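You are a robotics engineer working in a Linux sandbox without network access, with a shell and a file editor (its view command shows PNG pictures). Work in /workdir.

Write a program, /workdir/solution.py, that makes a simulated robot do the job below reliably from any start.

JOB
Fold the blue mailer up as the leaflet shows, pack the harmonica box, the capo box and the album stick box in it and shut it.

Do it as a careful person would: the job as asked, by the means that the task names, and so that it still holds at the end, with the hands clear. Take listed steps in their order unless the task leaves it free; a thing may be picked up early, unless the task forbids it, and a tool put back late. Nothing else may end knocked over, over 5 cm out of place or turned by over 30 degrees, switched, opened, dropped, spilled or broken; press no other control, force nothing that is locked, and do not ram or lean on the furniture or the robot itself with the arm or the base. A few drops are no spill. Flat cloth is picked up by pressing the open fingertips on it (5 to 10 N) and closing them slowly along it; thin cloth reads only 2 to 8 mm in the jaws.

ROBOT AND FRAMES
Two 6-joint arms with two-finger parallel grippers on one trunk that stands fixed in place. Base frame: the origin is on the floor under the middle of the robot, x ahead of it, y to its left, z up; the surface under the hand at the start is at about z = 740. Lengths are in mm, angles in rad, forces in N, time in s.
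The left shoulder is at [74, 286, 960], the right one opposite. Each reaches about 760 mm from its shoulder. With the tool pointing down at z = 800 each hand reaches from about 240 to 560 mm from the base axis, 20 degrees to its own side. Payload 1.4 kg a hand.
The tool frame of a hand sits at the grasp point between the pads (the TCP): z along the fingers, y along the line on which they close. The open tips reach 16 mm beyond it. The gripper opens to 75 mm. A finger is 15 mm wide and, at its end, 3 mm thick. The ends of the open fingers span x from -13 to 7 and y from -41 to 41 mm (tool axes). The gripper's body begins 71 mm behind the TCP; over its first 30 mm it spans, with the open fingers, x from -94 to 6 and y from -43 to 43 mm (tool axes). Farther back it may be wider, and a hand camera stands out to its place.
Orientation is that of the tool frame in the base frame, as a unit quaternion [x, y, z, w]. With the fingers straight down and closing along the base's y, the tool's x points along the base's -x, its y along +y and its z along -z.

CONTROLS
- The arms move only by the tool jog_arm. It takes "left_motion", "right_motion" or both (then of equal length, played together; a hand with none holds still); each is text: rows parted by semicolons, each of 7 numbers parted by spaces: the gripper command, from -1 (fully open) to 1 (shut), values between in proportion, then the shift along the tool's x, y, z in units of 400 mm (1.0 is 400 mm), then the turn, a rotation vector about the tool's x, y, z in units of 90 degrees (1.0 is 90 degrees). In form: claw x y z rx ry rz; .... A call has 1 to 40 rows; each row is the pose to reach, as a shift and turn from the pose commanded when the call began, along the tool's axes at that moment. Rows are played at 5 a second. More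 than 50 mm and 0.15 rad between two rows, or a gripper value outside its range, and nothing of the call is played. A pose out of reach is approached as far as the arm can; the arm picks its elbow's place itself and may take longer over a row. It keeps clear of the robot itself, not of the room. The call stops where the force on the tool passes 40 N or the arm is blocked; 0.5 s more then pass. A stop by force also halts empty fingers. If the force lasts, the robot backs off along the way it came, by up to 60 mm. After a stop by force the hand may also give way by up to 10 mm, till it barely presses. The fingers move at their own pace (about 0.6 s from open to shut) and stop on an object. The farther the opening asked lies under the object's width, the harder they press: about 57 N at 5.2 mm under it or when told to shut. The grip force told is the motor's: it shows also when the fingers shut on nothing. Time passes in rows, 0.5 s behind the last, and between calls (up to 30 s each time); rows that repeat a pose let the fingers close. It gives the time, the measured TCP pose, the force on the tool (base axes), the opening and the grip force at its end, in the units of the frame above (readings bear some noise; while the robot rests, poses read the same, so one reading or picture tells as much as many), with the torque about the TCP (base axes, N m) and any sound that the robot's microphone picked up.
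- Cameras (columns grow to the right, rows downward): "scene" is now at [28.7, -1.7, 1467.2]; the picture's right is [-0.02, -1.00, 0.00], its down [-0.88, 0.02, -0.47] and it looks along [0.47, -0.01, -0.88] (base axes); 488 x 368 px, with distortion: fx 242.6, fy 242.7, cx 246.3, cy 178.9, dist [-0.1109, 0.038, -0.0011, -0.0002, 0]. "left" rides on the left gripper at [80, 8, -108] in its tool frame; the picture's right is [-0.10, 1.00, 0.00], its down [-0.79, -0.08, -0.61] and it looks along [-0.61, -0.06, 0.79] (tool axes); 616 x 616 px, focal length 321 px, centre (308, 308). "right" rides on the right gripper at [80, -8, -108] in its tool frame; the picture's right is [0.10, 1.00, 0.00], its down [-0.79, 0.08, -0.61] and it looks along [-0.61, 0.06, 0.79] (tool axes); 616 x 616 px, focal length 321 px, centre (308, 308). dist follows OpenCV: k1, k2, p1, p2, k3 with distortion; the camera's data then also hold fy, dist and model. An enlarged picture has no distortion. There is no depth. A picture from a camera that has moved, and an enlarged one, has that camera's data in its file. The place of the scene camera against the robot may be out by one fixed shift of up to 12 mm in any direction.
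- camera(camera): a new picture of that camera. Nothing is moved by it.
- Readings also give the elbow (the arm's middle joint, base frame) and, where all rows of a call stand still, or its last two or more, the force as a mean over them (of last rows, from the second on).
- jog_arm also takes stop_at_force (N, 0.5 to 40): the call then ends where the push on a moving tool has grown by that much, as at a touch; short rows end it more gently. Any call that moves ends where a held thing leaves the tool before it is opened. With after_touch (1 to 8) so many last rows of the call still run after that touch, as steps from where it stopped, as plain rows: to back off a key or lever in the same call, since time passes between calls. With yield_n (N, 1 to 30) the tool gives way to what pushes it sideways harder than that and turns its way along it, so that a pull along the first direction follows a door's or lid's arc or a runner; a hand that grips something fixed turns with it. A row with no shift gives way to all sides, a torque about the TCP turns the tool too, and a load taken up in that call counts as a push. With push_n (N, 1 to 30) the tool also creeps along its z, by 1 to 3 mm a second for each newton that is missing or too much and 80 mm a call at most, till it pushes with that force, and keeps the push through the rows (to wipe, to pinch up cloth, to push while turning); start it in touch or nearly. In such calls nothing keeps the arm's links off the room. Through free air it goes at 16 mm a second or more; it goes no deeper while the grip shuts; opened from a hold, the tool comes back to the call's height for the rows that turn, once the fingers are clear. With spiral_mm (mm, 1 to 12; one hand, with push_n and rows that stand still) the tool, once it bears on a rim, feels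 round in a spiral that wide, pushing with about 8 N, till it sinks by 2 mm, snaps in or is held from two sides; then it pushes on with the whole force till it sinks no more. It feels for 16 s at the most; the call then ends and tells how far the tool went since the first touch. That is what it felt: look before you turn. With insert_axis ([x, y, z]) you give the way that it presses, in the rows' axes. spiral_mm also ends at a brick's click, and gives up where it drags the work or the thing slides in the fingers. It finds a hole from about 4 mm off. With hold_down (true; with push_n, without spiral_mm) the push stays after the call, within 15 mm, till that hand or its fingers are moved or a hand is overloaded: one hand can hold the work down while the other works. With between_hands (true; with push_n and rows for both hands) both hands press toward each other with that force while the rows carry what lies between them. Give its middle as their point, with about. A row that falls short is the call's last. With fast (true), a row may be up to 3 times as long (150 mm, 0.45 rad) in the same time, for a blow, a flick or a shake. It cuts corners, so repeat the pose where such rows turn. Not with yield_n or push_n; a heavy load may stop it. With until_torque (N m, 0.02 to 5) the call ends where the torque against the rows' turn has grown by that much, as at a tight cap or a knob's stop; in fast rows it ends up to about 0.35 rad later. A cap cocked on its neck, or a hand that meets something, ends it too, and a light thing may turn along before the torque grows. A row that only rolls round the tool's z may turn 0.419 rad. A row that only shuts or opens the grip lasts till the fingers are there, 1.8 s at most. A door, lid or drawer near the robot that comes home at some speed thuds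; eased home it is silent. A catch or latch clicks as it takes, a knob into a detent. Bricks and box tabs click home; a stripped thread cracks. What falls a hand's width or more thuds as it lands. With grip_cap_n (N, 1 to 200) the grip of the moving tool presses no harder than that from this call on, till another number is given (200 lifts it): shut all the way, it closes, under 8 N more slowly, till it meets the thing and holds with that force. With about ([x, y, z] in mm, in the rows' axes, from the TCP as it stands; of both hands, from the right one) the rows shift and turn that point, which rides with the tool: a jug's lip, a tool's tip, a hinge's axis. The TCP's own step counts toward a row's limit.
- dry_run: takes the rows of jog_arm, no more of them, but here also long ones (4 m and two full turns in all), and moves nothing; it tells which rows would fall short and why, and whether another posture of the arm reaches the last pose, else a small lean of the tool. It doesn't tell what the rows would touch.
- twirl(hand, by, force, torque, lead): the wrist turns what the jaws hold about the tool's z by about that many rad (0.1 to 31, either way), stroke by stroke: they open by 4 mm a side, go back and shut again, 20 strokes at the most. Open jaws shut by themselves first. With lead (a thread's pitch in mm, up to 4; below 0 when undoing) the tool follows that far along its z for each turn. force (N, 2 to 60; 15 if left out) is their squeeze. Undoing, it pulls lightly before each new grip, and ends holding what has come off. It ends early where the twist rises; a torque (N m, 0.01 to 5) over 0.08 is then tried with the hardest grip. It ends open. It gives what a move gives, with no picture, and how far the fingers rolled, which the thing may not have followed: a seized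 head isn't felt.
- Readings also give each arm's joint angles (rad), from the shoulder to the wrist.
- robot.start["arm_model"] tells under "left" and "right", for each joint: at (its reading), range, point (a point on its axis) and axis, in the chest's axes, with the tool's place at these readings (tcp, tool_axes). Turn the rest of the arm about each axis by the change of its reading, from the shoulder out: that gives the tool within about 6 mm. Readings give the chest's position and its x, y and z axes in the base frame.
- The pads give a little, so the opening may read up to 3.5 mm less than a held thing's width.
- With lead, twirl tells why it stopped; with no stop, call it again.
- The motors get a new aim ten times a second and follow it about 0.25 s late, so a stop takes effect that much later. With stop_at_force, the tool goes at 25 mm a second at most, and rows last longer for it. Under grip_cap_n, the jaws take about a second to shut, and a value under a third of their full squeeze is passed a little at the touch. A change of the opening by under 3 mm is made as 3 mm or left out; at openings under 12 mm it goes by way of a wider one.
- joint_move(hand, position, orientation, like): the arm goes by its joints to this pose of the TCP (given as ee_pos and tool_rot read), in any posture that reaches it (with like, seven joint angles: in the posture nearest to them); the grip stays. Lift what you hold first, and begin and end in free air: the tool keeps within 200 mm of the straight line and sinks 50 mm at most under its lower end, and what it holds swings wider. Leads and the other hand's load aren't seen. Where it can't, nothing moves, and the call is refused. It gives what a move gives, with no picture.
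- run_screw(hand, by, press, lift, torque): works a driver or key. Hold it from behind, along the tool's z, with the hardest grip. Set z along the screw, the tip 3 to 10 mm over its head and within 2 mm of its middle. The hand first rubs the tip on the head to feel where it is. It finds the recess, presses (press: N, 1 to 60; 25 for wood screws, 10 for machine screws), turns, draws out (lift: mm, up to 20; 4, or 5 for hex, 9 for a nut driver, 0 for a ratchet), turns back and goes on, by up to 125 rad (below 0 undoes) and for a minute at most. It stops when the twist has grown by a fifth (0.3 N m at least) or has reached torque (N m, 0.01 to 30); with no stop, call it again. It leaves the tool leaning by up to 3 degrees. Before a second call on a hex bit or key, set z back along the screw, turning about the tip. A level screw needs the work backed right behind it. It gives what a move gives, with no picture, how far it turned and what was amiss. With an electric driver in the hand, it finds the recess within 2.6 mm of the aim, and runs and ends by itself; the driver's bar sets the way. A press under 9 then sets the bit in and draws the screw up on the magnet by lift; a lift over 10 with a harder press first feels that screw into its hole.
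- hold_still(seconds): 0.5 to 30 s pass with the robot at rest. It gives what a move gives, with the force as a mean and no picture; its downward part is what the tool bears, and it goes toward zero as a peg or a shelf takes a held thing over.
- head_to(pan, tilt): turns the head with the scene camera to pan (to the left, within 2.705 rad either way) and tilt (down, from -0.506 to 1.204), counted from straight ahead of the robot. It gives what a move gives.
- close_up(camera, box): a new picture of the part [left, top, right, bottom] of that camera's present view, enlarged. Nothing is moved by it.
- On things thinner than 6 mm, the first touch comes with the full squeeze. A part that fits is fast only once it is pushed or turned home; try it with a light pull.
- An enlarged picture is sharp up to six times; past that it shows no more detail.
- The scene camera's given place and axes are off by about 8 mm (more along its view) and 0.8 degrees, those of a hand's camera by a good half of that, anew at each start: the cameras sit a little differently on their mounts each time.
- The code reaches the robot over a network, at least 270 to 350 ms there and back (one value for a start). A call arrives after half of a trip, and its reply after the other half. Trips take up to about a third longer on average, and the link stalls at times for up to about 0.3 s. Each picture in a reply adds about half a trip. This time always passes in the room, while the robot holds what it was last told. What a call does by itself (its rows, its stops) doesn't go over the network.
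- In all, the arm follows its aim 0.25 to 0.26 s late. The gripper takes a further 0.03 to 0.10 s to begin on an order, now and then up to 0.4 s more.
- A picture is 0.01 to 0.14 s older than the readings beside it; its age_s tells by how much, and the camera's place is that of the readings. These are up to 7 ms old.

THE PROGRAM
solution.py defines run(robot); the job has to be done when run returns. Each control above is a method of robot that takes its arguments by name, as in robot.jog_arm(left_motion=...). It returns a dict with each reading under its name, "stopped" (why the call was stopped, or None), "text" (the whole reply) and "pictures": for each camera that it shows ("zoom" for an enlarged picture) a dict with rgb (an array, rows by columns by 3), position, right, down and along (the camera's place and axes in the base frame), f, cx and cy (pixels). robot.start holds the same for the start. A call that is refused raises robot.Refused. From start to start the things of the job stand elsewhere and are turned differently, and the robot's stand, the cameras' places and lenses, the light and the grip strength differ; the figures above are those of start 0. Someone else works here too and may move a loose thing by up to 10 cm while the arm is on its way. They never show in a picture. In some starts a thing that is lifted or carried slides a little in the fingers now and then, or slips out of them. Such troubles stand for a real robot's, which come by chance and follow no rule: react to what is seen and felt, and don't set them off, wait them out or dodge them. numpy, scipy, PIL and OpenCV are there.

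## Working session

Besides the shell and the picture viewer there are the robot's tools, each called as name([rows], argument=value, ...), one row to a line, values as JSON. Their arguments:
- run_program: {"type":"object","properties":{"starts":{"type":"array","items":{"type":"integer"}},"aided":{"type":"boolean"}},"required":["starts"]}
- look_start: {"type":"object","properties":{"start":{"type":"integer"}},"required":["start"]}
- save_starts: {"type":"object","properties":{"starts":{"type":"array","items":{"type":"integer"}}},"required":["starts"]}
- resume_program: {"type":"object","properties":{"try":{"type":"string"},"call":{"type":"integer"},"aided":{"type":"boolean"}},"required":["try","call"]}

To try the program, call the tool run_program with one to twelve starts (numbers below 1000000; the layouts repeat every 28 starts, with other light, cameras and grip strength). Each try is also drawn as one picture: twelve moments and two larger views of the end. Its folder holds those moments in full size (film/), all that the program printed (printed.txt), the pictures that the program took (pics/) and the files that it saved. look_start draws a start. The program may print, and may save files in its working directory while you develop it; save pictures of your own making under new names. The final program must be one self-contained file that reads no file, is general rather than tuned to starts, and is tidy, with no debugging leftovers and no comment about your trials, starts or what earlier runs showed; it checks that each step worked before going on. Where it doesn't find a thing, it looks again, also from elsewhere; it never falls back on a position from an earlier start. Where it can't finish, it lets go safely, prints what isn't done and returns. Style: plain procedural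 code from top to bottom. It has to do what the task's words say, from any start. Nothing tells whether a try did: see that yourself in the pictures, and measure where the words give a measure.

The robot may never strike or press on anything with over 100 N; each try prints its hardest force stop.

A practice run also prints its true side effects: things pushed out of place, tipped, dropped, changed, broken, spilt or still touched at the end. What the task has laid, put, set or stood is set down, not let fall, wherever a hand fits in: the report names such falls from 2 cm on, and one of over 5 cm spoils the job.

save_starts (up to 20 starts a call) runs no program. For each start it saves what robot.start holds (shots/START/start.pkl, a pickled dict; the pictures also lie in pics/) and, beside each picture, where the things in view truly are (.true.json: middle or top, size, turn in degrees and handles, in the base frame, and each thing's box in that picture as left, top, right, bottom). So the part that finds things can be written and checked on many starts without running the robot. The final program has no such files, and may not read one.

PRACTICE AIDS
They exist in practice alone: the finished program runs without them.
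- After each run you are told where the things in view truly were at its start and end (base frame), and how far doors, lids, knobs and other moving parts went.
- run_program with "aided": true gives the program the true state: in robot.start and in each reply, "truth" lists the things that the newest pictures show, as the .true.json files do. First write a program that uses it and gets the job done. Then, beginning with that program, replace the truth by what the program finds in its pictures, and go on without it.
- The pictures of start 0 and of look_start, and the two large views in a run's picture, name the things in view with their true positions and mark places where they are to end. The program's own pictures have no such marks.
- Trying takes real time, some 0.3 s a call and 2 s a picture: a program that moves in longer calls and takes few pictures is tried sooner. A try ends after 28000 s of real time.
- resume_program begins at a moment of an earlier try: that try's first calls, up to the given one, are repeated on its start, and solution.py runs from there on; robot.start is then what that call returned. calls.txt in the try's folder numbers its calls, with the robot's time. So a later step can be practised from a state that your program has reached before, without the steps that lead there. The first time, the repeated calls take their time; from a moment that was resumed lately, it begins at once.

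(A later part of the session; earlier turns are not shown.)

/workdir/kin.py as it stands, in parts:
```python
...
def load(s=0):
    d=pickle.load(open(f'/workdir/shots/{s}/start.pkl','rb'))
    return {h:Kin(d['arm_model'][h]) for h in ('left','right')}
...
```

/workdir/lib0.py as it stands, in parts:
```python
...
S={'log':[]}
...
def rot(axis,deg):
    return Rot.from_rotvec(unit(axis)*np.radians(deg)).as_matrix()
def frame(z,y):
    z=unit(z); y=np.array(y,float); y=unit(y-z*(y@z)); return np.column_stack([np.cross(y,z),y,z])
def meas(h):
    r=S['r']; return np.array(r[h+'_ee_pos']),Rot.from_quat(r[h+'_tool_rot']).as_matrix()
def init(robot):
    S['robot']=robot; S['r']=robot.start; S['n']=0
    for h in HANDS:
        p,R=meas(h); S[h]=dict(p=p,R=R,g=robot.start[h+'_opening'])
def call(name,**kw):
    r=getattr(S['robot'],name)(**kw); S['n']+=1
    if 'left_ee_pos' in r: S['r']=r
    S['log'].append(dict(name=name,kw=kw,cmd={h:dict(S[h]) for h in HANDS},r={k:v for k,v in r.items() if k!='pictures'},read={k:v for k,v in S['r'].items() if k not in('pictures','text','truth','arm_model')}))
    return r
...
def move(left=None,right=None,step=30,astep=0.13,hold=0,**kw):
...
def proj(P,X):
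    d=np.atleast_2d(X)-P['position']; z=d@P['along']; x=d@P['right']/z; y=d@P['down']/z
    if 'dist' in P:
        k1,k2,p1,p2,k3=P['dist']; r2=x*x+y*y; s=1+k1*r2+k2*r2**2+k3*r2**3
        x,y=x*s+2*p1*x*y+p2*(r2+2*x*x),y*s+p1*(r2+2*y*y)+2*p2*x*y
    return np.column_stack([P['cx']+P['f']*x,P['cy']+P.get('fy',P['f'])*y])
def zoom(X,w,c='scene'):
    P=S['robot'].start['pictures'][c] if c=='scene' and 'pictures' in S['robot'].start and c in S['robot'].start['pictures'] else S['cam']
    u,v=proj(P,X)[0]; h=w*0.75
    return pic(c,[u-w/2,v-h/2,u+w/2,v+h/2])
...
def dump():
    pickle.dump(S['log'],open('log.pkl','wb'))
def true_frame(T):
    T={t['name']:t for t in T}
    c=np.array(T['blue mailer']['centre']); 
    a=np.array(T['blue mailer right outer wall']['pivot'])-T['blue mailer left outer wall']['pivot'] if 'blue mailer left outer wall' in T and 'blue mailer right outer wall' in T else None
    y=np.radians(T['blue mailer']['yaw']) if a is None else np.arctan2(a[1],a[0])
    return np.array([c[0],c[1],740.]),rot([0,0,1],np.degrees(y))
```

run_program(starts=[0], aided=true)

```text
start 0: the program ran to its end; ended at 48 s after 39 calls; force stops 0; side effects: none; picture: runs/004_start0/film.png
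truly, at the start (base frame, mm): blue mailer middle [405.0, 129.0, 741.0], turned -77.0 degrees; harmonica box middle [435.0, -346.0, 756.0], turned 162.0 degrees; blue mailer inside top [409.0, 130.0, 743.0], turned -77.0 degrees; capo box middle [457.0, -277.0, 756.0], turned 162.0 degrees; album stick box middle [479.0, -209.0, 756.0], turned 162.0 degrees; blue mailer front wall middle [312.0, 107.0, 741.0], turned to 0.0 degrees (shut 90.0, open 0.0); blue mailer right front ear middle [342.0, -15.0, 741.0], turned to -0.0 degrees (shut 90.0, open 0.0); order board middle [457.0, -277.0, 744.0], turned 162.0 degrees; blue mailer right inner wall middle [455.0, -84.0, 741.0], turned to 0.0 degrees (shut 90.0, open 0.0); blue mailer right wall top middle [446.0, -46.0, 741.0], turned to 0.0 degrees (shut 90.0, open 0.0); blue mailer left front ear middle [284.0, 231.0, 741.0], turned to -0.0 degrees (shut 90.0, open 0.0); blue mailer right outer wall middle [437.0, -7.0, 741.0], turned to -0.0 degrees (shut 90.0, open 0.0); blue mailer left outer wall middle [373.0, 265.0, 741.0], turned to -0.0 degrees (shut 90.0, open 0.0); blue mailer back wall middle [498.0, 151.0, 741.0], turned to -0.0 degrees (shut 90.0, open 0.0); blue mailer right back ear middle [525.0, 28.0, 741.0], turned to 0.0 degrees (shut 90.0, open 0.0); blue mailer left wall top middle [364.0, 304.0, 741.0], turned to 0.0 degrees (shut 90.0, open 0.0)
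truly, at the end (base frame, mm): blue mailer middle [405.0, 129.0, 741.0], turned -77.0 degrees; harmonica box middle [435.0, -346.0, 756.0], turned 162.0 degrees; blue mailer inside top [409.0, 130.0, 743.0], turned -77.0 degrees; capo box middle [457.0, -277.0, 756.0], turned 162.0 degrees; album stick box middle [479.0, -209.0, 756.0], turned 162.0 degrees; blue mailer left inner wall middle [355.0, 342.0, 741.0], turned to 0.0 degrees (shut 90.0, open 0.0); blue mailer left wall top middle [364.0, 304.0, 741.0], turned to 0.0 degrees (shut 90.0, open 0.0); blue mailer left outer wall middle [373.0, 265.0, 741.0], turned to -0.0 degrees (shut 90.0, open 0.0); blue mailer left front ear middle [284.0, 231.0, 741.0], turned to -0.0 degrees (shut 90.0, open 0.0); order board middle [457.0, -277.0, 744.0], turned 162.0 degrees; blue mailer left back ear middle [468.0, 274.0, 741.0], turned to 0.0 degrees (shut 90.0, open 0.0); purple mini plug middle [542.0, 607.0, 754.0], turned 90.0 degrees; red mini plug middle [542.0, 639.0, 754.0], turned 90.0 degrees; green mini plug middle [542.0, 671.0, 754.0], turned 90.0 degrees; blue mailer left lid wing middle [562.0, 288.0, 741.0], turned to 0.0 degrees (shut 90.0, open 0.0)
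truly, parts that move: blue mailer front wall turns from 90 (shut) to 0 (open) degrees: 0 at the start, 0 to 0 on the way, 0 at the end; blue mailer right front ear turns from 90 (shut) to 0 (open) degrees: -0 at the start, -0 to -0 on the way, -0 at the end; blue mailer right inner wall turns from 90 (shut) to 0 (open) degrees: 0 at the start, 0 to 0 on the way, 0 at the end; blue mailer right wall top turns from 90 (shut) to 0 (open) degrees: 0 at the start, 0 to 0 on the way, 0 at the end; blue mailer left front ear turns from 90 (shut) to 0 (open) degrees: -0 at the start, -0 to -0 on the way, -0 at the end; blue mailer right outer wall turns from 90 (shut) to 0 (open) degrees: -0 at the start, -0 to -0 on the way, -0 at the end; blue mailer left outer wall turns from 90 (shut) to 0 (open) degrees: -0 at the start, -0 to -0 on the way, -0 at the end; blue mailer back wall turns from 90 (shut) to 0 (open) degrees: -0 at the start, -0 to -0 on the way, -0 at the end
[('blue mailer left lid wing', [562.0, 288.0, 741.0], [567.0, 262.0, 741.0], [[566.0, 319.0, 741.0]])]
[('blue mailer left lid wing', [562.0, 288.0, 741.0], [567.0, 262.0, 741.0], [[566.0, 319.0, 741.0]])]
[('blue mailer left lid wing', [562.0, 288.0, 741.0], [567.0, 262.0, 741.0], [[566.0, 319.0, 741.0]])]
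[('blue mailer left lid wing', [562.0, 288.0, 741.0], [567.0, 262.0, 741.0], [[566.0, 319.0, 741.0]])]
[('blue mailer left lid wing', [562.0, 288.0, 741.0], [567.0, 262.0, 741.0], [[566.0, 319.0, 741.0]])]
[('blue mailer left lid wing', [562.0, 288.0, 741.0], [567.0, 262.0, 741.0], [[566.0, 319.0, 741.0]])]
[('blue mailer left lid wing', [562.0, 288.0, 741.0], [567.0, 262.0, 741.0], [[566.0, 319.0, 741.0]])]
[12] side right cmd [ 273.7   40.  1008.3] meas [ 278.5   39.7 1011.5] d [ 4.8 -0.3  3.2] drot [ 0.5  0.8 -0.7] F [0.06, -0.15, 1.23] op 75.1
[14] side right cmd [ 273.7   40.  1008.3] meas [ 277.6   39.5 1011.6] d [ 3.9 -0.5  3.3] drot [ 0.5  0.1 -0.6] F [0.44, 0.04, 0.38] op 0.0
[17] side right cmd [ 273.7   40.  1008.3] meas [ 271.3   40.5 1000.9] d [-2.4  0.5 -7.4] drot [-0.6  0.3  0. ] F [-0.14, 0.33, -1.35] op 74.8
[19] side right cmd [ 273.7   40.  1008.3] meas [ 271.6   40.5 1001.2] d [-2.1  0.5 -7.1] drot [-0.6  0.3  0. ] F [-0.17, 0.13, -1.12] op 0.0
top 1 it found no way there; nothing moved
[22] top right cmd [ 273.7   40.  1008.3] meas [ 276.2   41.1 1008.3] d [ 2.5  1.1 -0. ] drot [0.2 0.3 0.1] F [1.11, 0.55, -0.73] op 75.1
[24] top right cmd [ 273.7   40.  1008.3] meas [ 276.1   41.1 1008.2] d [ 2.4  1.1 -0.1] drot [0.2 0.3 0.1] F [0.83, 0.47, -0.15] op 0.0
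45 1 it found no way there; nothing moved
[27] 45 right cmd [ 273.7   40.  1008.3] meas [ 270.9   39.7 1008. ] d [-2.8 -0.3 -0.3] drot [ 0.1 -0.5 -0.2] F [-1.14, -0.53, 0.1] op 74.8
[29] 45 right cmd [ 273.7   40.  1008.3] meas [ 271.2   39.7 1008. ] d [-2.5 -0.3 -0.3] drot [ 0.  -0.4 -0.2] F [-1.04, -0.55, -0.01] op 0.0
```

```bash
cd /workdir; cat > mont.py <<'EOF'
import sys,glob,numpy as np,cv2,os
# usage: mont.py run cols [scale] nums...
run=sys.argv[1]
run=sorted(glob.glob('runs/*'))[-1] if run=='last' else glob.glob(f'runs/{run}*')[0]
cols=int(sys.argv[2]); sc=float(sys.argv[3])
fs=sorted(glob.glob(run+'/pics/*.png'))
sel=sys.argv[4:]
if sel:
    out=[]
    for s in sel:
        a,b=(s.split('-')+[s])[:2] if '-' in s else (s,s)
        out+=[f for f in fs if int(a)<=int(os.path.basename(f).split('_')[0])<=int(b)]
    fs=out
else: fs=[f for f in fs if not os.path.basename(f).startswith('000')]
L=[]
for f in fs:
    im=cv2.imread(f); 
    im=(255*(im/255.)**0.7).astype(np.uint8)
    k=sc*488/im.shape[1]; im=cv2.resize(im,None,fx=k,fy=k,interpolation=cv2.INTER_AREA if k<1 else cv2.INTER_CUBIC)
    cv2.putText(im,os.path.basename(f)[:-4],(3,14),0,0.5,(0,255,255),1); L.append(im)
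rows=[]
for i in range(0,len(L),cols):
    r=L[i:i+cols]; H=max(x.shape[0] for x in r); Wd=L[0].shape[1]
    r=[cv2.copyMakeBorder(x[:,:Wd],0,H-x.shape[0],0,max(0,Wd-x.shape[1]),0) for x in r]+[np.zeros((H,Wd,3),np.uint8)]*(cols-len(r))
    rows.append(np.hstack(r))
cv2.imwrite('tmp/m.png',np.vstack(rows)); print(run,len(L))
EOF
ls runs/004_start0/pics/*.png | xargs -n1 basename | tr '\n' ' '; python3 mont.py last 3 1 13-40
```

```text
000_left.png 000_right.png 000_scene.png 003_zoom.png 004_zoom.png 005_zoom.png 006_zoom.png 008_zoom.png 009_zoom.png 010_zoom.png 011_zoom.png 015_zoom.png 017_zoom.png 021_zoom.png 024_zoom.png 028_zoom.png 031_zoom.png 035_zoom.png 038_zoom.png 041_left.png 044_left.png 046_left.png runs/004_start0 8
```

View /workdir/tmp/m.png

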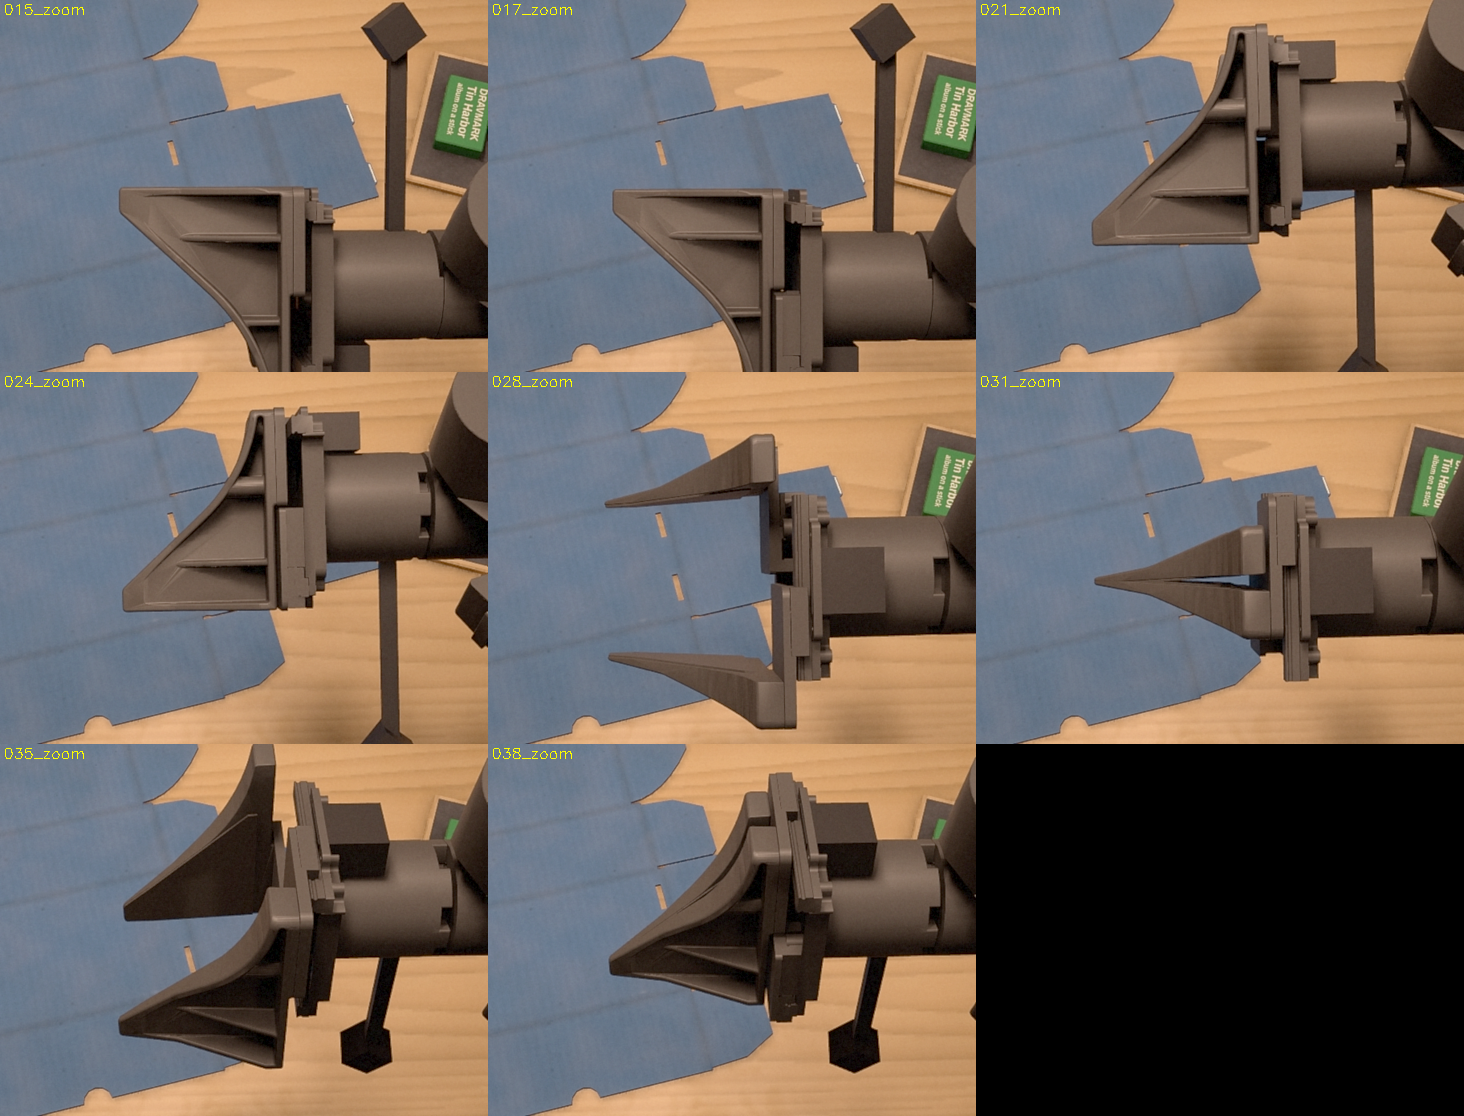

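```bash
cd /workdir; cat > rect.py <<'EOF'
import pickle,json,numpy as np,cv2,glob
from lib0 import *
def loadpic(f):
    P={k:(np.array(v) if isinstance(v,list) else v) for k,v in json.load(open(f[:-4]+'.json')).items()}
    P['rgb']=cv2.imread(f)[:,:,::-1].copy(); return P
def plane_view(P,o,a,b,ar,br,res=0.5):
    A,B=np.meshgrid(np.arange(ar[0],ar[1],res),np.arange(br[1],br[0],-res))
    X=o+A[...,None]*a+B[...,None]*b
    uv=proj(P,X.reshape(-1,3)).reshape(A.shape+(2,)).astype(np.float32)
    return cv2.remap(P['rgb'],uv[...,0]-0.5,uv[...,1]-0.5,cv2.INTER_CUBIC)
def grid(im,ar,br,res,st=10):
    im=(255*(im/255.)**0.7).astype(np.uint8); o=im.copy()
    for a in range(int(np.ceil(ar[0]/st))*st,ar[1],st):
        x=int(round((a-ar[0])/res)); cv2.line(o,(x,0),(x,im.shape[0]),(255,255,0) if a%50==0 else (0,255,0),1)
    for b in range(int(np.ceil(br[0]/st))*st,br[1],st):
        y=int(round((br[1]-b)/res)); cv2.line(o,(0,y),(im.shape[1],y),(255,255,0) if b%50==0 else (0,255,0),1)
    im=cv2.addWeighted(im,0.75,o,0.25,0)
    for a in range(int(np.ceil(ar[0]/50))*50,ar[1],50): cv2.putText(im,str(a),(int((a-ar[0])/res),12),0,0.45,(255,255,255),1)
    for b in range(int(np.ceil(br[0]/50))*50,br[1],50): cv2.putText(im,str(b),(0,int((br[1]-b)/res)),0,0.45,(255,255,255),1)
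    return im
EOF
cat > t.py <<'EOF'
from rect import *
run='runs/004_start0'
L=pickle.load(open(run+'/log.pkl','rb'))
pl=[l for l in L if l['name'] in('camera','close_up')]
fs=[f for f in sorted(glob.glob(run+'/pics/*.png')) if '/000' not in f]
out=[]
for k,ax in ((11,0),(9,0),(12,1),(13,1)):
    l=pl[k];P=loadpic(fs[k]); p=np.array(l['read']['right_ee_pos']);R=Rot.from_quat(l['read']['right_tool_rot']).as_matrix()
    ar=(-160,30); br=(-105,105) if ax==0 else (-85,85)
    out.append(grid(plane_view(P,p+(0 if ax==0 else -10)*R[:,0],R[:,2],R[:,ax],ar,br,0.35),ar,br,0.35))
cv2.imwrite('tmp/m.png',np.vstack([np.hstack(out[:2]),np.hstack(out[2:])])[:,:,::-1])
EOF
python3 t.py
```

```text
(no output)
```

View /workdir/tmp/m.png

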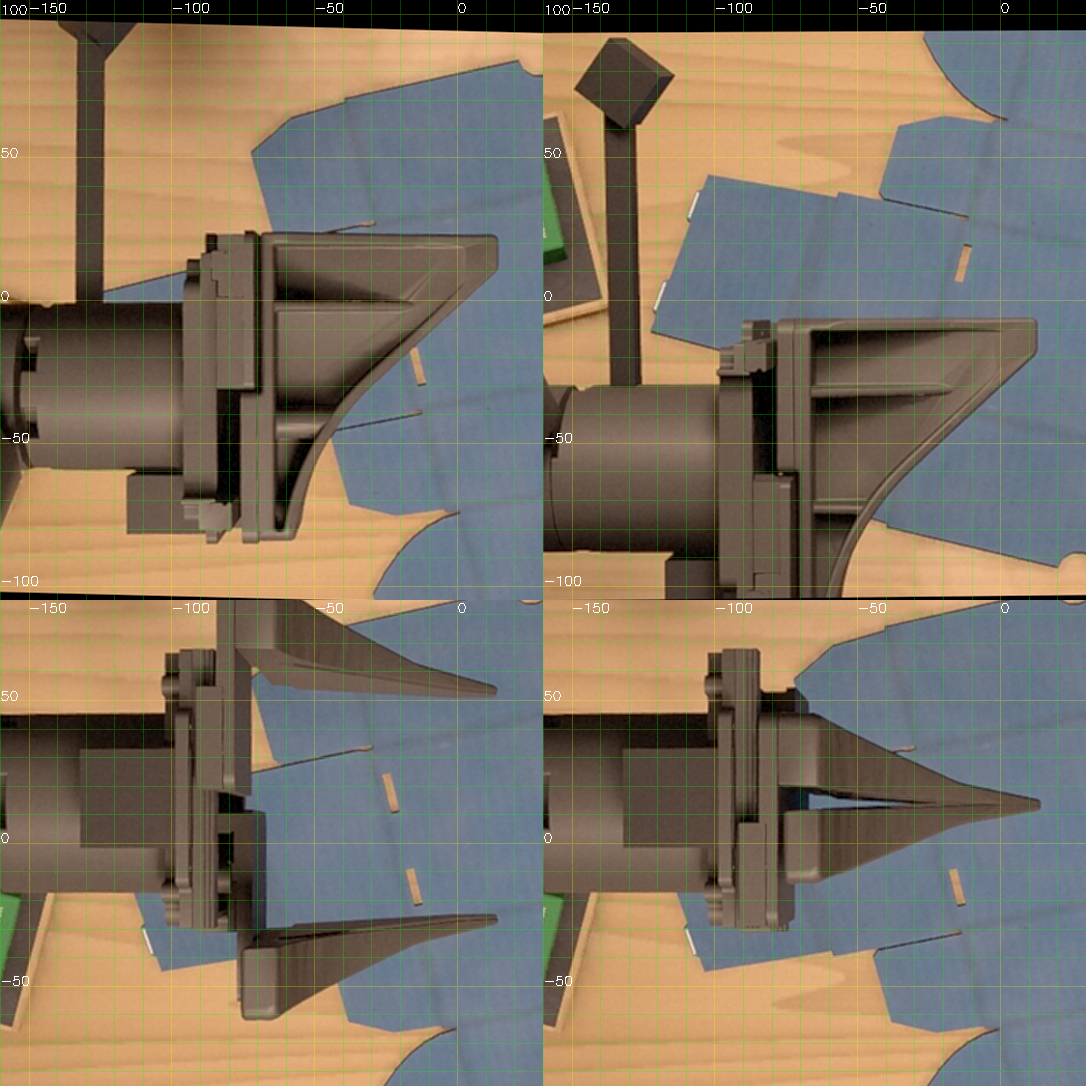

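```bash
cd /workdir; cat > t.py <<'EOF'
from rect import *
run='runs/004_start0'
fs=[f for f in sorted(glob.glob(run+'/pics/*.png')) if '/000' not in f]
c=np.array([405,129,743.]);M=rot([0,0,1],-76.8)
ar=(-280,280);br=(-150,330);res=0.42
acc=0;w=0
for f in fs[1:8]:
    P=loadpic(f); v=plane_view(P,c,M[:,0],M[:,1],ar,br,res).astype(float)
    P['rgb']=np.zeros_like(P['rgb']);P['rgb'][3:-3,3:-3]=255; m=(plane_view(P,c,M[:,0],M[:,1],ar,br,res)>250)
    acc=acc+v*m;w=w+m
im=(acc/np.maximum(w,1)).astype(np.uint8)
cv2.imwrite('tmp/blank.png',im[:,:,::-1])
cv2.imwrite('tmp/m.png',grid(im,ar,br,res)[:,:,::-1])
EOF
python3 t.py
```

```text
(no output)
```

View /workdir/tmp/m.png

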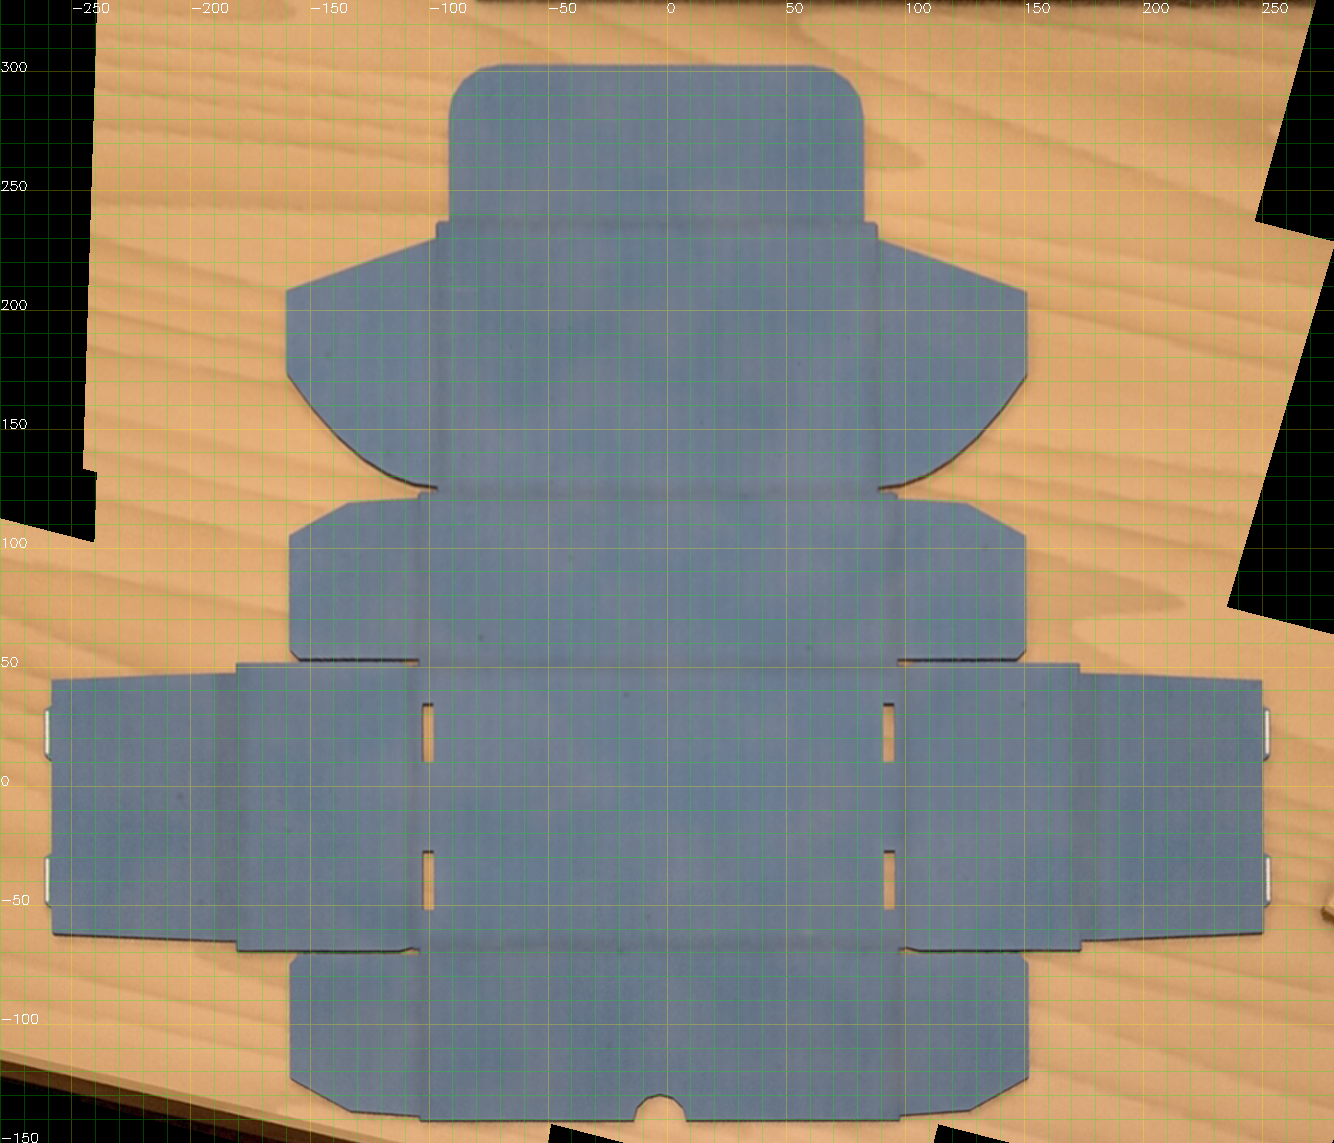

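```bash
cd /workdir
cat >> lib0.py <<'EOF'
def tipw(W,M,u,v,z,zdir,ydir,g=0,off=(1,0,16)):
    R=frame(M@np.array(zdir,float),M@np.array(ydir,float))
    return (W(u,v,z)-R@np.array(off,float),R,g)
def ang():
    T=S['r'].get('truth') or []
    b=[t for t in T if t['name']=='blue mailer']
    return ' '.join(f"{''.join(w[0] for w in t['name'][12:].split())}={t['now']:.0f}" for t in T if 'now' in t)+(f"  base {b[0]['centre']} {b[0]['yaw']} t{b[0]['tilt']}" if b else '')
def rp(h,tag=''):
    p,R=meas(h); r=S['r']
    print(f"[{S['n']}] {tag} {h[0]} d",p-S[h]['p'],'dr',np.degrees(Rot.from_matrix(R@S[h]['R'].T).as_rotvec()),'F',np.array(r.get(h+'_mean force',r[h+'_ft_force'])),'op',r[h+'_opening'],'|',ang())
    for l in r['text'].split('\n'):
        if 'sound' in l.lower() or 'short' in l.lower() or 'click' in l.lower(): print('   ',l)
EOF
cat > e2.py <<'EOF'
def run(robot):
    init(robot)
    c,M=true_frame(robot.start['truth'])
    W=lambda u,v,z=0: c+M@np.array([u,v,z])
    T=lambda *a,**k: tipw(W,M,*a,**k)
    s=np.sin(np.radians(35));k=np.cos(np.radians(35))
    zr=[-s,0,-k]
    zl=[0.4,0,-1]
    move(left=T(0,0,60,zl,[-1,0,0]),right=T(270,0,80,zr,[-1,0,0]),hold=2); rp('left');rp('right')
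    for z in (20,10,5,0,-5,-10,-15,-20):
        move(left=T(0,0,z,zl,[-1,0,0]),hold=2); rp('left',z)
    for z in (20,10,5,0,-5,-10):
        move(right=T(270,0,z,zr,[-1,0,0]),hold=2); rp('right',z)
    zoom(W(200,0),90)
    for u in (260,255,250,245,240):
        move(right=T(u,0,-5,zr,[-1,0,0]),hold=2,step=5); rp('right',u)
    zoom(W(200,0),90)
    for u,z in ((238,5),(236,15),(232,25),(225,35),(200,35),(180,35),(160,40),(140,50),(120,55),(100,60),(80,55),(150,55)):
        move(right=T(u,0,z,zr,[-1,0,0]),hold=2,step=5); rp('right',(u,z))
        if u in(232,200,140,80,150): zoom(W(170,0,30),110)
    call('hold_still',seconds=5); rp('right')
    dump()
EOF
cat lib0.py e2.py > solution.py
```

```text
(no output)
```

run_program(starts=[0], aided=true)

```text
start 0: the program ran to its end; ended at 66 s after 40 calls; force stops 0; side effects: band mailer is still touched; picture: runs/005_start0/film.png
truly, at the start (base frame, mm): blue mailer middle [405.0, 129.0, 741.0], turned -77.0 degrees; harmonica box middle [435.0, -346.0, 756.0], turned 162.0 degrees; blue mailer inside top [409.0, 130.0, 743.0], turned -77.0 degrees; capo box middle [457.0, -277.0, 756.0], turned 162.0 degrees; album stick box middle [479.0, -209.0, 756.0], turned 162.0 degrees; blue mailer front wall middle [312.0, 107.0, 741.0], turned to 0.0 degrees (shut 90.0, open 0.0); blue mailer right front ear middle [342.0, -15.0, 741.0], turned to -0.0 degrees (shut 90.0, open 0.0); order board middle [457.0, -277.0, 744.0], turned 162.0 degrees; blue mailer right inner wall middle [455.0, -84.0, 741.0], turned to 0.0 degrees (shut 90.0, open 0.0); blue mailer right wall top middle [446.0, -46.0, 741.0], turned to 0.0 degrees (shut 90.0, open 0.0); blue mailer left front ear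 middle [284.0, 231.0, 741.0], turned to -0.0 degrees (shut 90.0, open 0.0); blue mailer right outer wall middle [437.0, -7.0, 741.0], turned to -0.0 degrees (shut 90.0, open 0.0); blue mailer left outer wall middle [373.0, 265.0, 741.0], turned to -0.0 degrees (shut 90.0, open 0.0); blue mailer back wall middle [498.0, 151.0, 741.0], turned to -0.0 degrees (shut 90.0, open 0.0); blue mailer right back ear middle [525.0, 28.0, 741.0], turned to 0.0 degrees (shut 90.0, open 0.0); blue mailer left wall top middle [364.0, 304.0, 741.0], turned to 0.0 degrees (shut 90.0, open 0.0)
truly, at the end (base frame, mm): blue mailer middle [405.0, 129.0, 741.0], turned -77.0 degrees; harmonica box middle [435.0, -346.0, 756.0], turned 162.0 degrees; blue mailer inside top [409.0, 130.0, 743.0], turned -77.0 degrees; capo box middle [457.0, -277.0, 756.0], turned 162.0 degrees; album stick box middle [479.0, -209.0, 756.0], turned 162.0 degrees; blue mailer right outer wall middle [437.0, -7.0, 742.0], turned to 0.0 degrees (shut 90.0, open 0.0); blue mailer right wall top middle [446.0, -46.0, 742.0], turned to -0.0 degrees (shut 90.0, open 0.0); blue mailer right inner wall middle [455.0, -84.0, 742.0], turned to 0.0 degrees (shut 90.0, open 0.0); blue mailer back wall middle [498.0, 151.0, 741.0], turned to 0.0 degrees (shut 90.0, open 0.0); blue mailer front wall middle [312.0, 107.0, 741.0], turned to 0.0 degrees (shut 90.0, open 0.0); blue mailer right front ear middle [342.0, -16.0, 741.0], turned to 0.0 degrees (shut 90.0, open 0.0); blue mailer right back ear middle [525.0, 27.0, 741.0], turned to 0.0 degrees (shut 90.0, open 0.0); blue mailer left outer wall middle [373.0, 265.0, 741.0], turned to 0.0 degrees (shut 90.0, open 0.0); blue mailer left back ear middle [468.0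, 273.0, 741.0], turned to 0.0 degrees (shut 90.0, open 0.0); blue mailer left front ear middle [284.0, 230.0, 741.0], turned to 0.0 degrees (shut 90.0, open 0.0); blue mailer left wall top middle [364.0, 304.0, 741.0], turned to -0.0 degrees (shut 90.0, open 0.0)
truly, parts that move: blue mailer front wall turns from 90 (shut) to 0 (open) degrees: 0 at the start, 0 to 0 on the way, 0 at the end; blue mailer right front ear turns from 90 (shut) to 0 (open) degrees: -0 at the start, -0 to -0 on the way, 0 at the end; blue mailer right inner wall turns from 90 (shut) to 0 (open) degrees: 0 at the start, 0 to 0 on the way, 0 at the end; blue mailer right wall top turns from 90 (shut) to 0 (open) degrees: 0 at the start, 0 to 0 on the way, -0 at the end; blue mailer left front ear turns from 90 (shut) to 0 (open) degrees: -0 at the start, -0 to -0 on the way, 0 at the end; blue mailer right outer wall turns from 90 (shut) to 0 (open) degrees: -0 at the start, -0 to -0 on the way, 0 at the end; blue mailer left outer wall turns from 90 (shut) to 0 (open) degrees: -0 at the start, -0 to -0 on the way, 0 at the end; blue mailer back wall turns from 90 (shut) to 0 (open) degrees: -0 at the start, -0 to -0 on the way, 0 at the end
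 low=0 lbe=0 lfe=0 rbe=0 rfe=0  base [405.0, 129.0, 741.0] -77.0 t0
[23] (238, 5) r d [  9.7 -14.   -4.4] dr [-0.8 -1.1 -1.2] F [ 4.  -3.3  1.9] op 0.0 | riw=0 rwt=-0 bw=0 fw=0 row=0 low=0 lbe=0 lfe=0 rbe=0 rfe=0  base [405.0, 129.0, 741.0] -77.0 t0
[24] (236, 15) r d [  8.8 -16.  -14. ] dr [-1.6 -1.2 -0.8] F [ 3.6 -3.  -0.8] op 0.0 | riw=0 rwt=-0 bw=0 fw=0 row=0 low=0 lbe=0 lfe=0 rbe=0 rfe=0  base [405.0, 129.0, 741.0] -77.0 t0
[25] (232, 25) r d [ -0.4  -3.4 -13.7] dr [-0.8  0.1  0.3] F [ 2.7  0.2 -1.4] op 0.0 | riw=0 rwt=-0 bw=0 fw=0 row=0 low=0 lbe=0 rfe=0 rbe=0 lfe=0  base [405.0, 129.0, 741.0] -77.0 t0
[27] (225, 35) r d [  0.3  -4.8 -13.4] dr [-0.8  0.2 -0. ] F [ 2.2  0.1 -1.1] op 0.0 | riw=0 rwt=-0 bw=0 fw=0 row=0 low=0 lbe=0 rfe=0 rbe=0 lfe=0 lwt=-0  base [405.0, 129.0, 741.0] -77.0 t0
[28] (200, 35) r d [ -1.9  -5.2 -11.8] dr [-1.   1.3  0. ] F [ 2.8  0.2 -1.2] op 0.0 | riw=0 rwt=-0 row=0 bw=0 fw=0 rfe=0 low=0 rbe=0 lbe=0 lfe=0 lwt=-0  base [405.0, 129.0, 741.0] -77.0 t0
[30] (180, 35) r d [ -1.7  -5.2 -11.6] dr [-0.8  1.2 -0.1] F [ 2.7  0.5 -0.6] op 0.0 | rwt=-0 riw=0 row=0 bw=0 fw=0 rfe=0 rbe=0 low=0 lbe=0 lfe=0 lwt=-0  base [405.0, 129.0, 741.0] -77.0 t0
[31] (160, 40) r d [ -4.1  -6.  -13.9] dr [-0.9  1.8 -0. ] F [ 1.9  0.2 -0.9] op 0.0 | rwt=-0 row=0 riw=0 bw=0 fw=0 rfe=0 rbe=0 low=0 lbe=0 lfe=0 lwt=-0  base [405.0, 129.0, 741.0] -77.0 t0
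[32] (140, 50) r d [ -8.6  -7.3 -17.7] dr [-1.   2.6 -0. ] F [ 0.4 -0.3 -1. ] op 0.0 | row=0 rwt=-0 riw=0 bw=0 rfe=0 fw=0 rbe=0 low=0 lbe=0 lfe=0 lwt=-0  base [405.0, 129.0, 741.0] -77.0 t0
[34] (120, 55) r d [ -6.8  -6.1 -14.9] dr [-0.7  2.4  0. ] F [-0.1 -0.1 -0.7] op 0.0 | row=0 rwt=-0 bw=0 rfe=0 riw=0 fw=0 rbe=0 low=0 lbe=0 lfe=0 lwt=-0  base [405.0, 129.0, 741.0] -77.0 t0
[35] (100, 60) r d [ -7.2  -5.5 -13. ] dr [-0.5  2.5  0.2] F [-0.1 -0.3 -0.5] op 0.0 | row=0 bw=0 rwt=-0 fw=0 rfe=0 rbe=0 riw=0 low=0 lbe=0 lfe=0 lwt=-0  base [405.0, 129.0, 741.0] -77.0 t0
[36] (80, 55) r d [-4.3 -4.2 -1.3] dr [0.2 1.2 0.2] F [-1.4 -1.2 -0.1] op 0.0 | row=0 bw=0 fw=0 rwt=-0 rfe=0 rbe=0 low=0 riw=0 lbe=0 lfe=0 lwt=-0  base [405.0, 129.0, 741.0] -77.0 t0
[38] (150, 55) r d [ -1.1   2.1 -12.9] dr [-0.8  0.7 -0. ] F [ 2.2  1.4 -0.8] op 0.0 | row=0 rwt=-0 riw=0 bw=0 fw=0 rfe=0 rbe=0 low=0 lbe=0 lfe=0 lwt=-0  base [405.0, 129.0, 741.0] -77.0 t0
[40]  r d [ -1.1   1.6 -12.5] dr [-0.8  0.7 -0. ] F [ 2.5  1.1 -0.8] op 0.0 | row=0 rwt=-0 riw=0 bw=0 fw=0 rfe=0 rbe=0 low=0 lbe=0 lfe=0 lwt=-0  base [405.0, 129.0, 741.0] -77.0 t0
```

```bash
cd /workdir; head -22 runs/005_start0/printed.txt | cut -c1-110; python3 mont.py last 3 1
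```

```text
[1]  l d [-4.3  3.6  2. ] dr [1.  0.4 0.7] F [-0.9  0.1  0.1] op 0.0 | riw=0 fw=0 bw=-0 rwt=0 low=-0 lfe=-0 ro
[1]  r d [-2.1  0.7  4. ] dr [-0.8 -0.2 -0.1] F [-2.4 -0.2  0.1] op 0.0 | riw=0 fw=0 bw=-0 rwt=0 low=-0 lfe=-0
[2] 20 l d [2.8 2.  6.7] dr [ 0.6 -0.5  0.8] F [0.  0.1 0.6] op 0.0 | bw=-0 fw=0 riw=0 rwt=0 low=-0 row=-0 lbe
[3] 10 l d [4.4 1.6 8. ] dr [ 0.4 -1.   0.7] F [ 0.3 -0.1  0.8] op 0.0 | bw=-0 fw=0 riw=0 rwt=0 low=-0 row=-0 
[4] 5 l d [4.9 0.7 8.1] dr [ 0.3 -1.2  0.6] F [ 0.1 -0.1  0.8] op 0.0 | bw=-0 fw=0 riw=0 low=-0 rwt=0 row=-0 l
[5] 0 l d [5.2 1.  9.1] dr [ 0.5 -1.3  0.7] F [0.1 0.1 1.1] op 0.0 | bw=-0 fw=0 riw=0 low=-0 rwt=0 row=-0 lbe=
[6] -5 l d [ 4.7  0.5 10. ] dr [ 0.4 -1.   0.6] F [-0.1  0.2  1.9] op 0.0 | bw=-0 fw=0 riw=0 low=-0 rwt=0 row=
[7] -10 l d [ 4.7  0.6 14.2] dr [ 0.1 -0.8  0.7] F [-0.8  1.2  4.7] op 0.0 | bw=-0 fw=0 riw=0 low=-0 rwt=0 row
[8] -15 l d [ 4.5  0.2 18.9] dr [-0.4 -0.8  0.8] F [-1.2  2.1  7.5] op 0.0 | bw=-0 fw=0 riw=0 low=-0 rwt=0 row
[9] -20 l d [ 4.6  0.4 23.3] dr [-1.  -0.6  0.8] F [-1.9  3.4 10.2] op 0.0 | bw=0 fw=0 riw=0 low=0 rwt=0 row=0
[10] 20 r d [1.4 1.2 5.7] dr [-0.5 -0.4 -0.2] F [0.4 0.4 0.3] op 0.0 | riw=-0 bw=0 fw=0 rwt=-0 low=0 row=0 lbe
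[11] 10 r d [ 4.2  1.6 10. ] dr [-0.4 -1.2 -0.1] F [-0.2  0.2  0.7] op 0.0 | riw=-0 bw=0 rwt=-0 fw=0 low=0 row
[12] 5 r d [ 5.2  1.7 10.6] dr [-0.4 -1.4  0. ] F [-0.4  0.2  0.3] op 0.0 | riw=-0 bw=0 rwt=-0 fw=0 low=0 row=
[13] 0 r d [ 4.9  1.5 10. ] dr [-0.4 -1.3 -0.1] F [-0.6 -0.   1. ] op 0.0 | riw=-0 bw=0 rwt=-0 fw=0 low=0 row=
[14] -5 r d [ 5.2  1.4 10.6] dr [-0.4 -1.3 -0.1] F [-0.2  0.1  0.7] op 0.0 | riw=-0 bw=0 rwt=-0 fw=0 low=0 row
[15] -10 r d [ 4.7  1.6 10.2] dr [-0.3 -1.  -0.1] F [-0.6 -0.2  1.4] op 0.0 | riw=0 bw=0 rwt=-0 fw=0 low=0 row
[17] 260 r d [ 5.7 -5.8  5.4] dr [-0.4 -0.9 -0.2] F [ 2.9 -2.7  2.9] op 0.0 | riw=0 bw=0 rwt=-0 fw=0 low=0 row
[18] 255 r d [  6.7 -10.2   5.3] dr [-0.4 -0.9 -0.7] F [ 3.6 -3.9  4.6] op 0.0 | riw=0 bw=0 rwt=-0 fw=0 low=0 
[19] 250 r d [  7.9 -13.9   5.5] dr [-0.4 -0.6 -1.4] F [ 3.4 -4.   4.4] op 0.0 | riw=0 bw=0 rwt=-0 fw=0 low=0 
[20] 245 r d [  9.  -15.5   5.4] dr [-0.5 -0.7 -1.5] F [ 3.1 -4.7  4.8] op 0.0 | riw=0 bw=0 rwt=-0 fw=0 low=0 
[21] 240 r d [ 10.  -16.2   5.2] dr [-0.7 -1.  -1.5] F [ 3.5 -4.7  5.4] op 0.0 | riw=0 rwt=-0 bw=0 fw=0 row=0 
[23] (238, 5) r d [  9.7 -14.   -4.4] dr [-0.8 -1.1 -1.2] F [ 4.  -3.3  1.9] op 0.0 | riw=0 rwt=-0 bw=0 fw=0 r
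runs/005_start0 7
```

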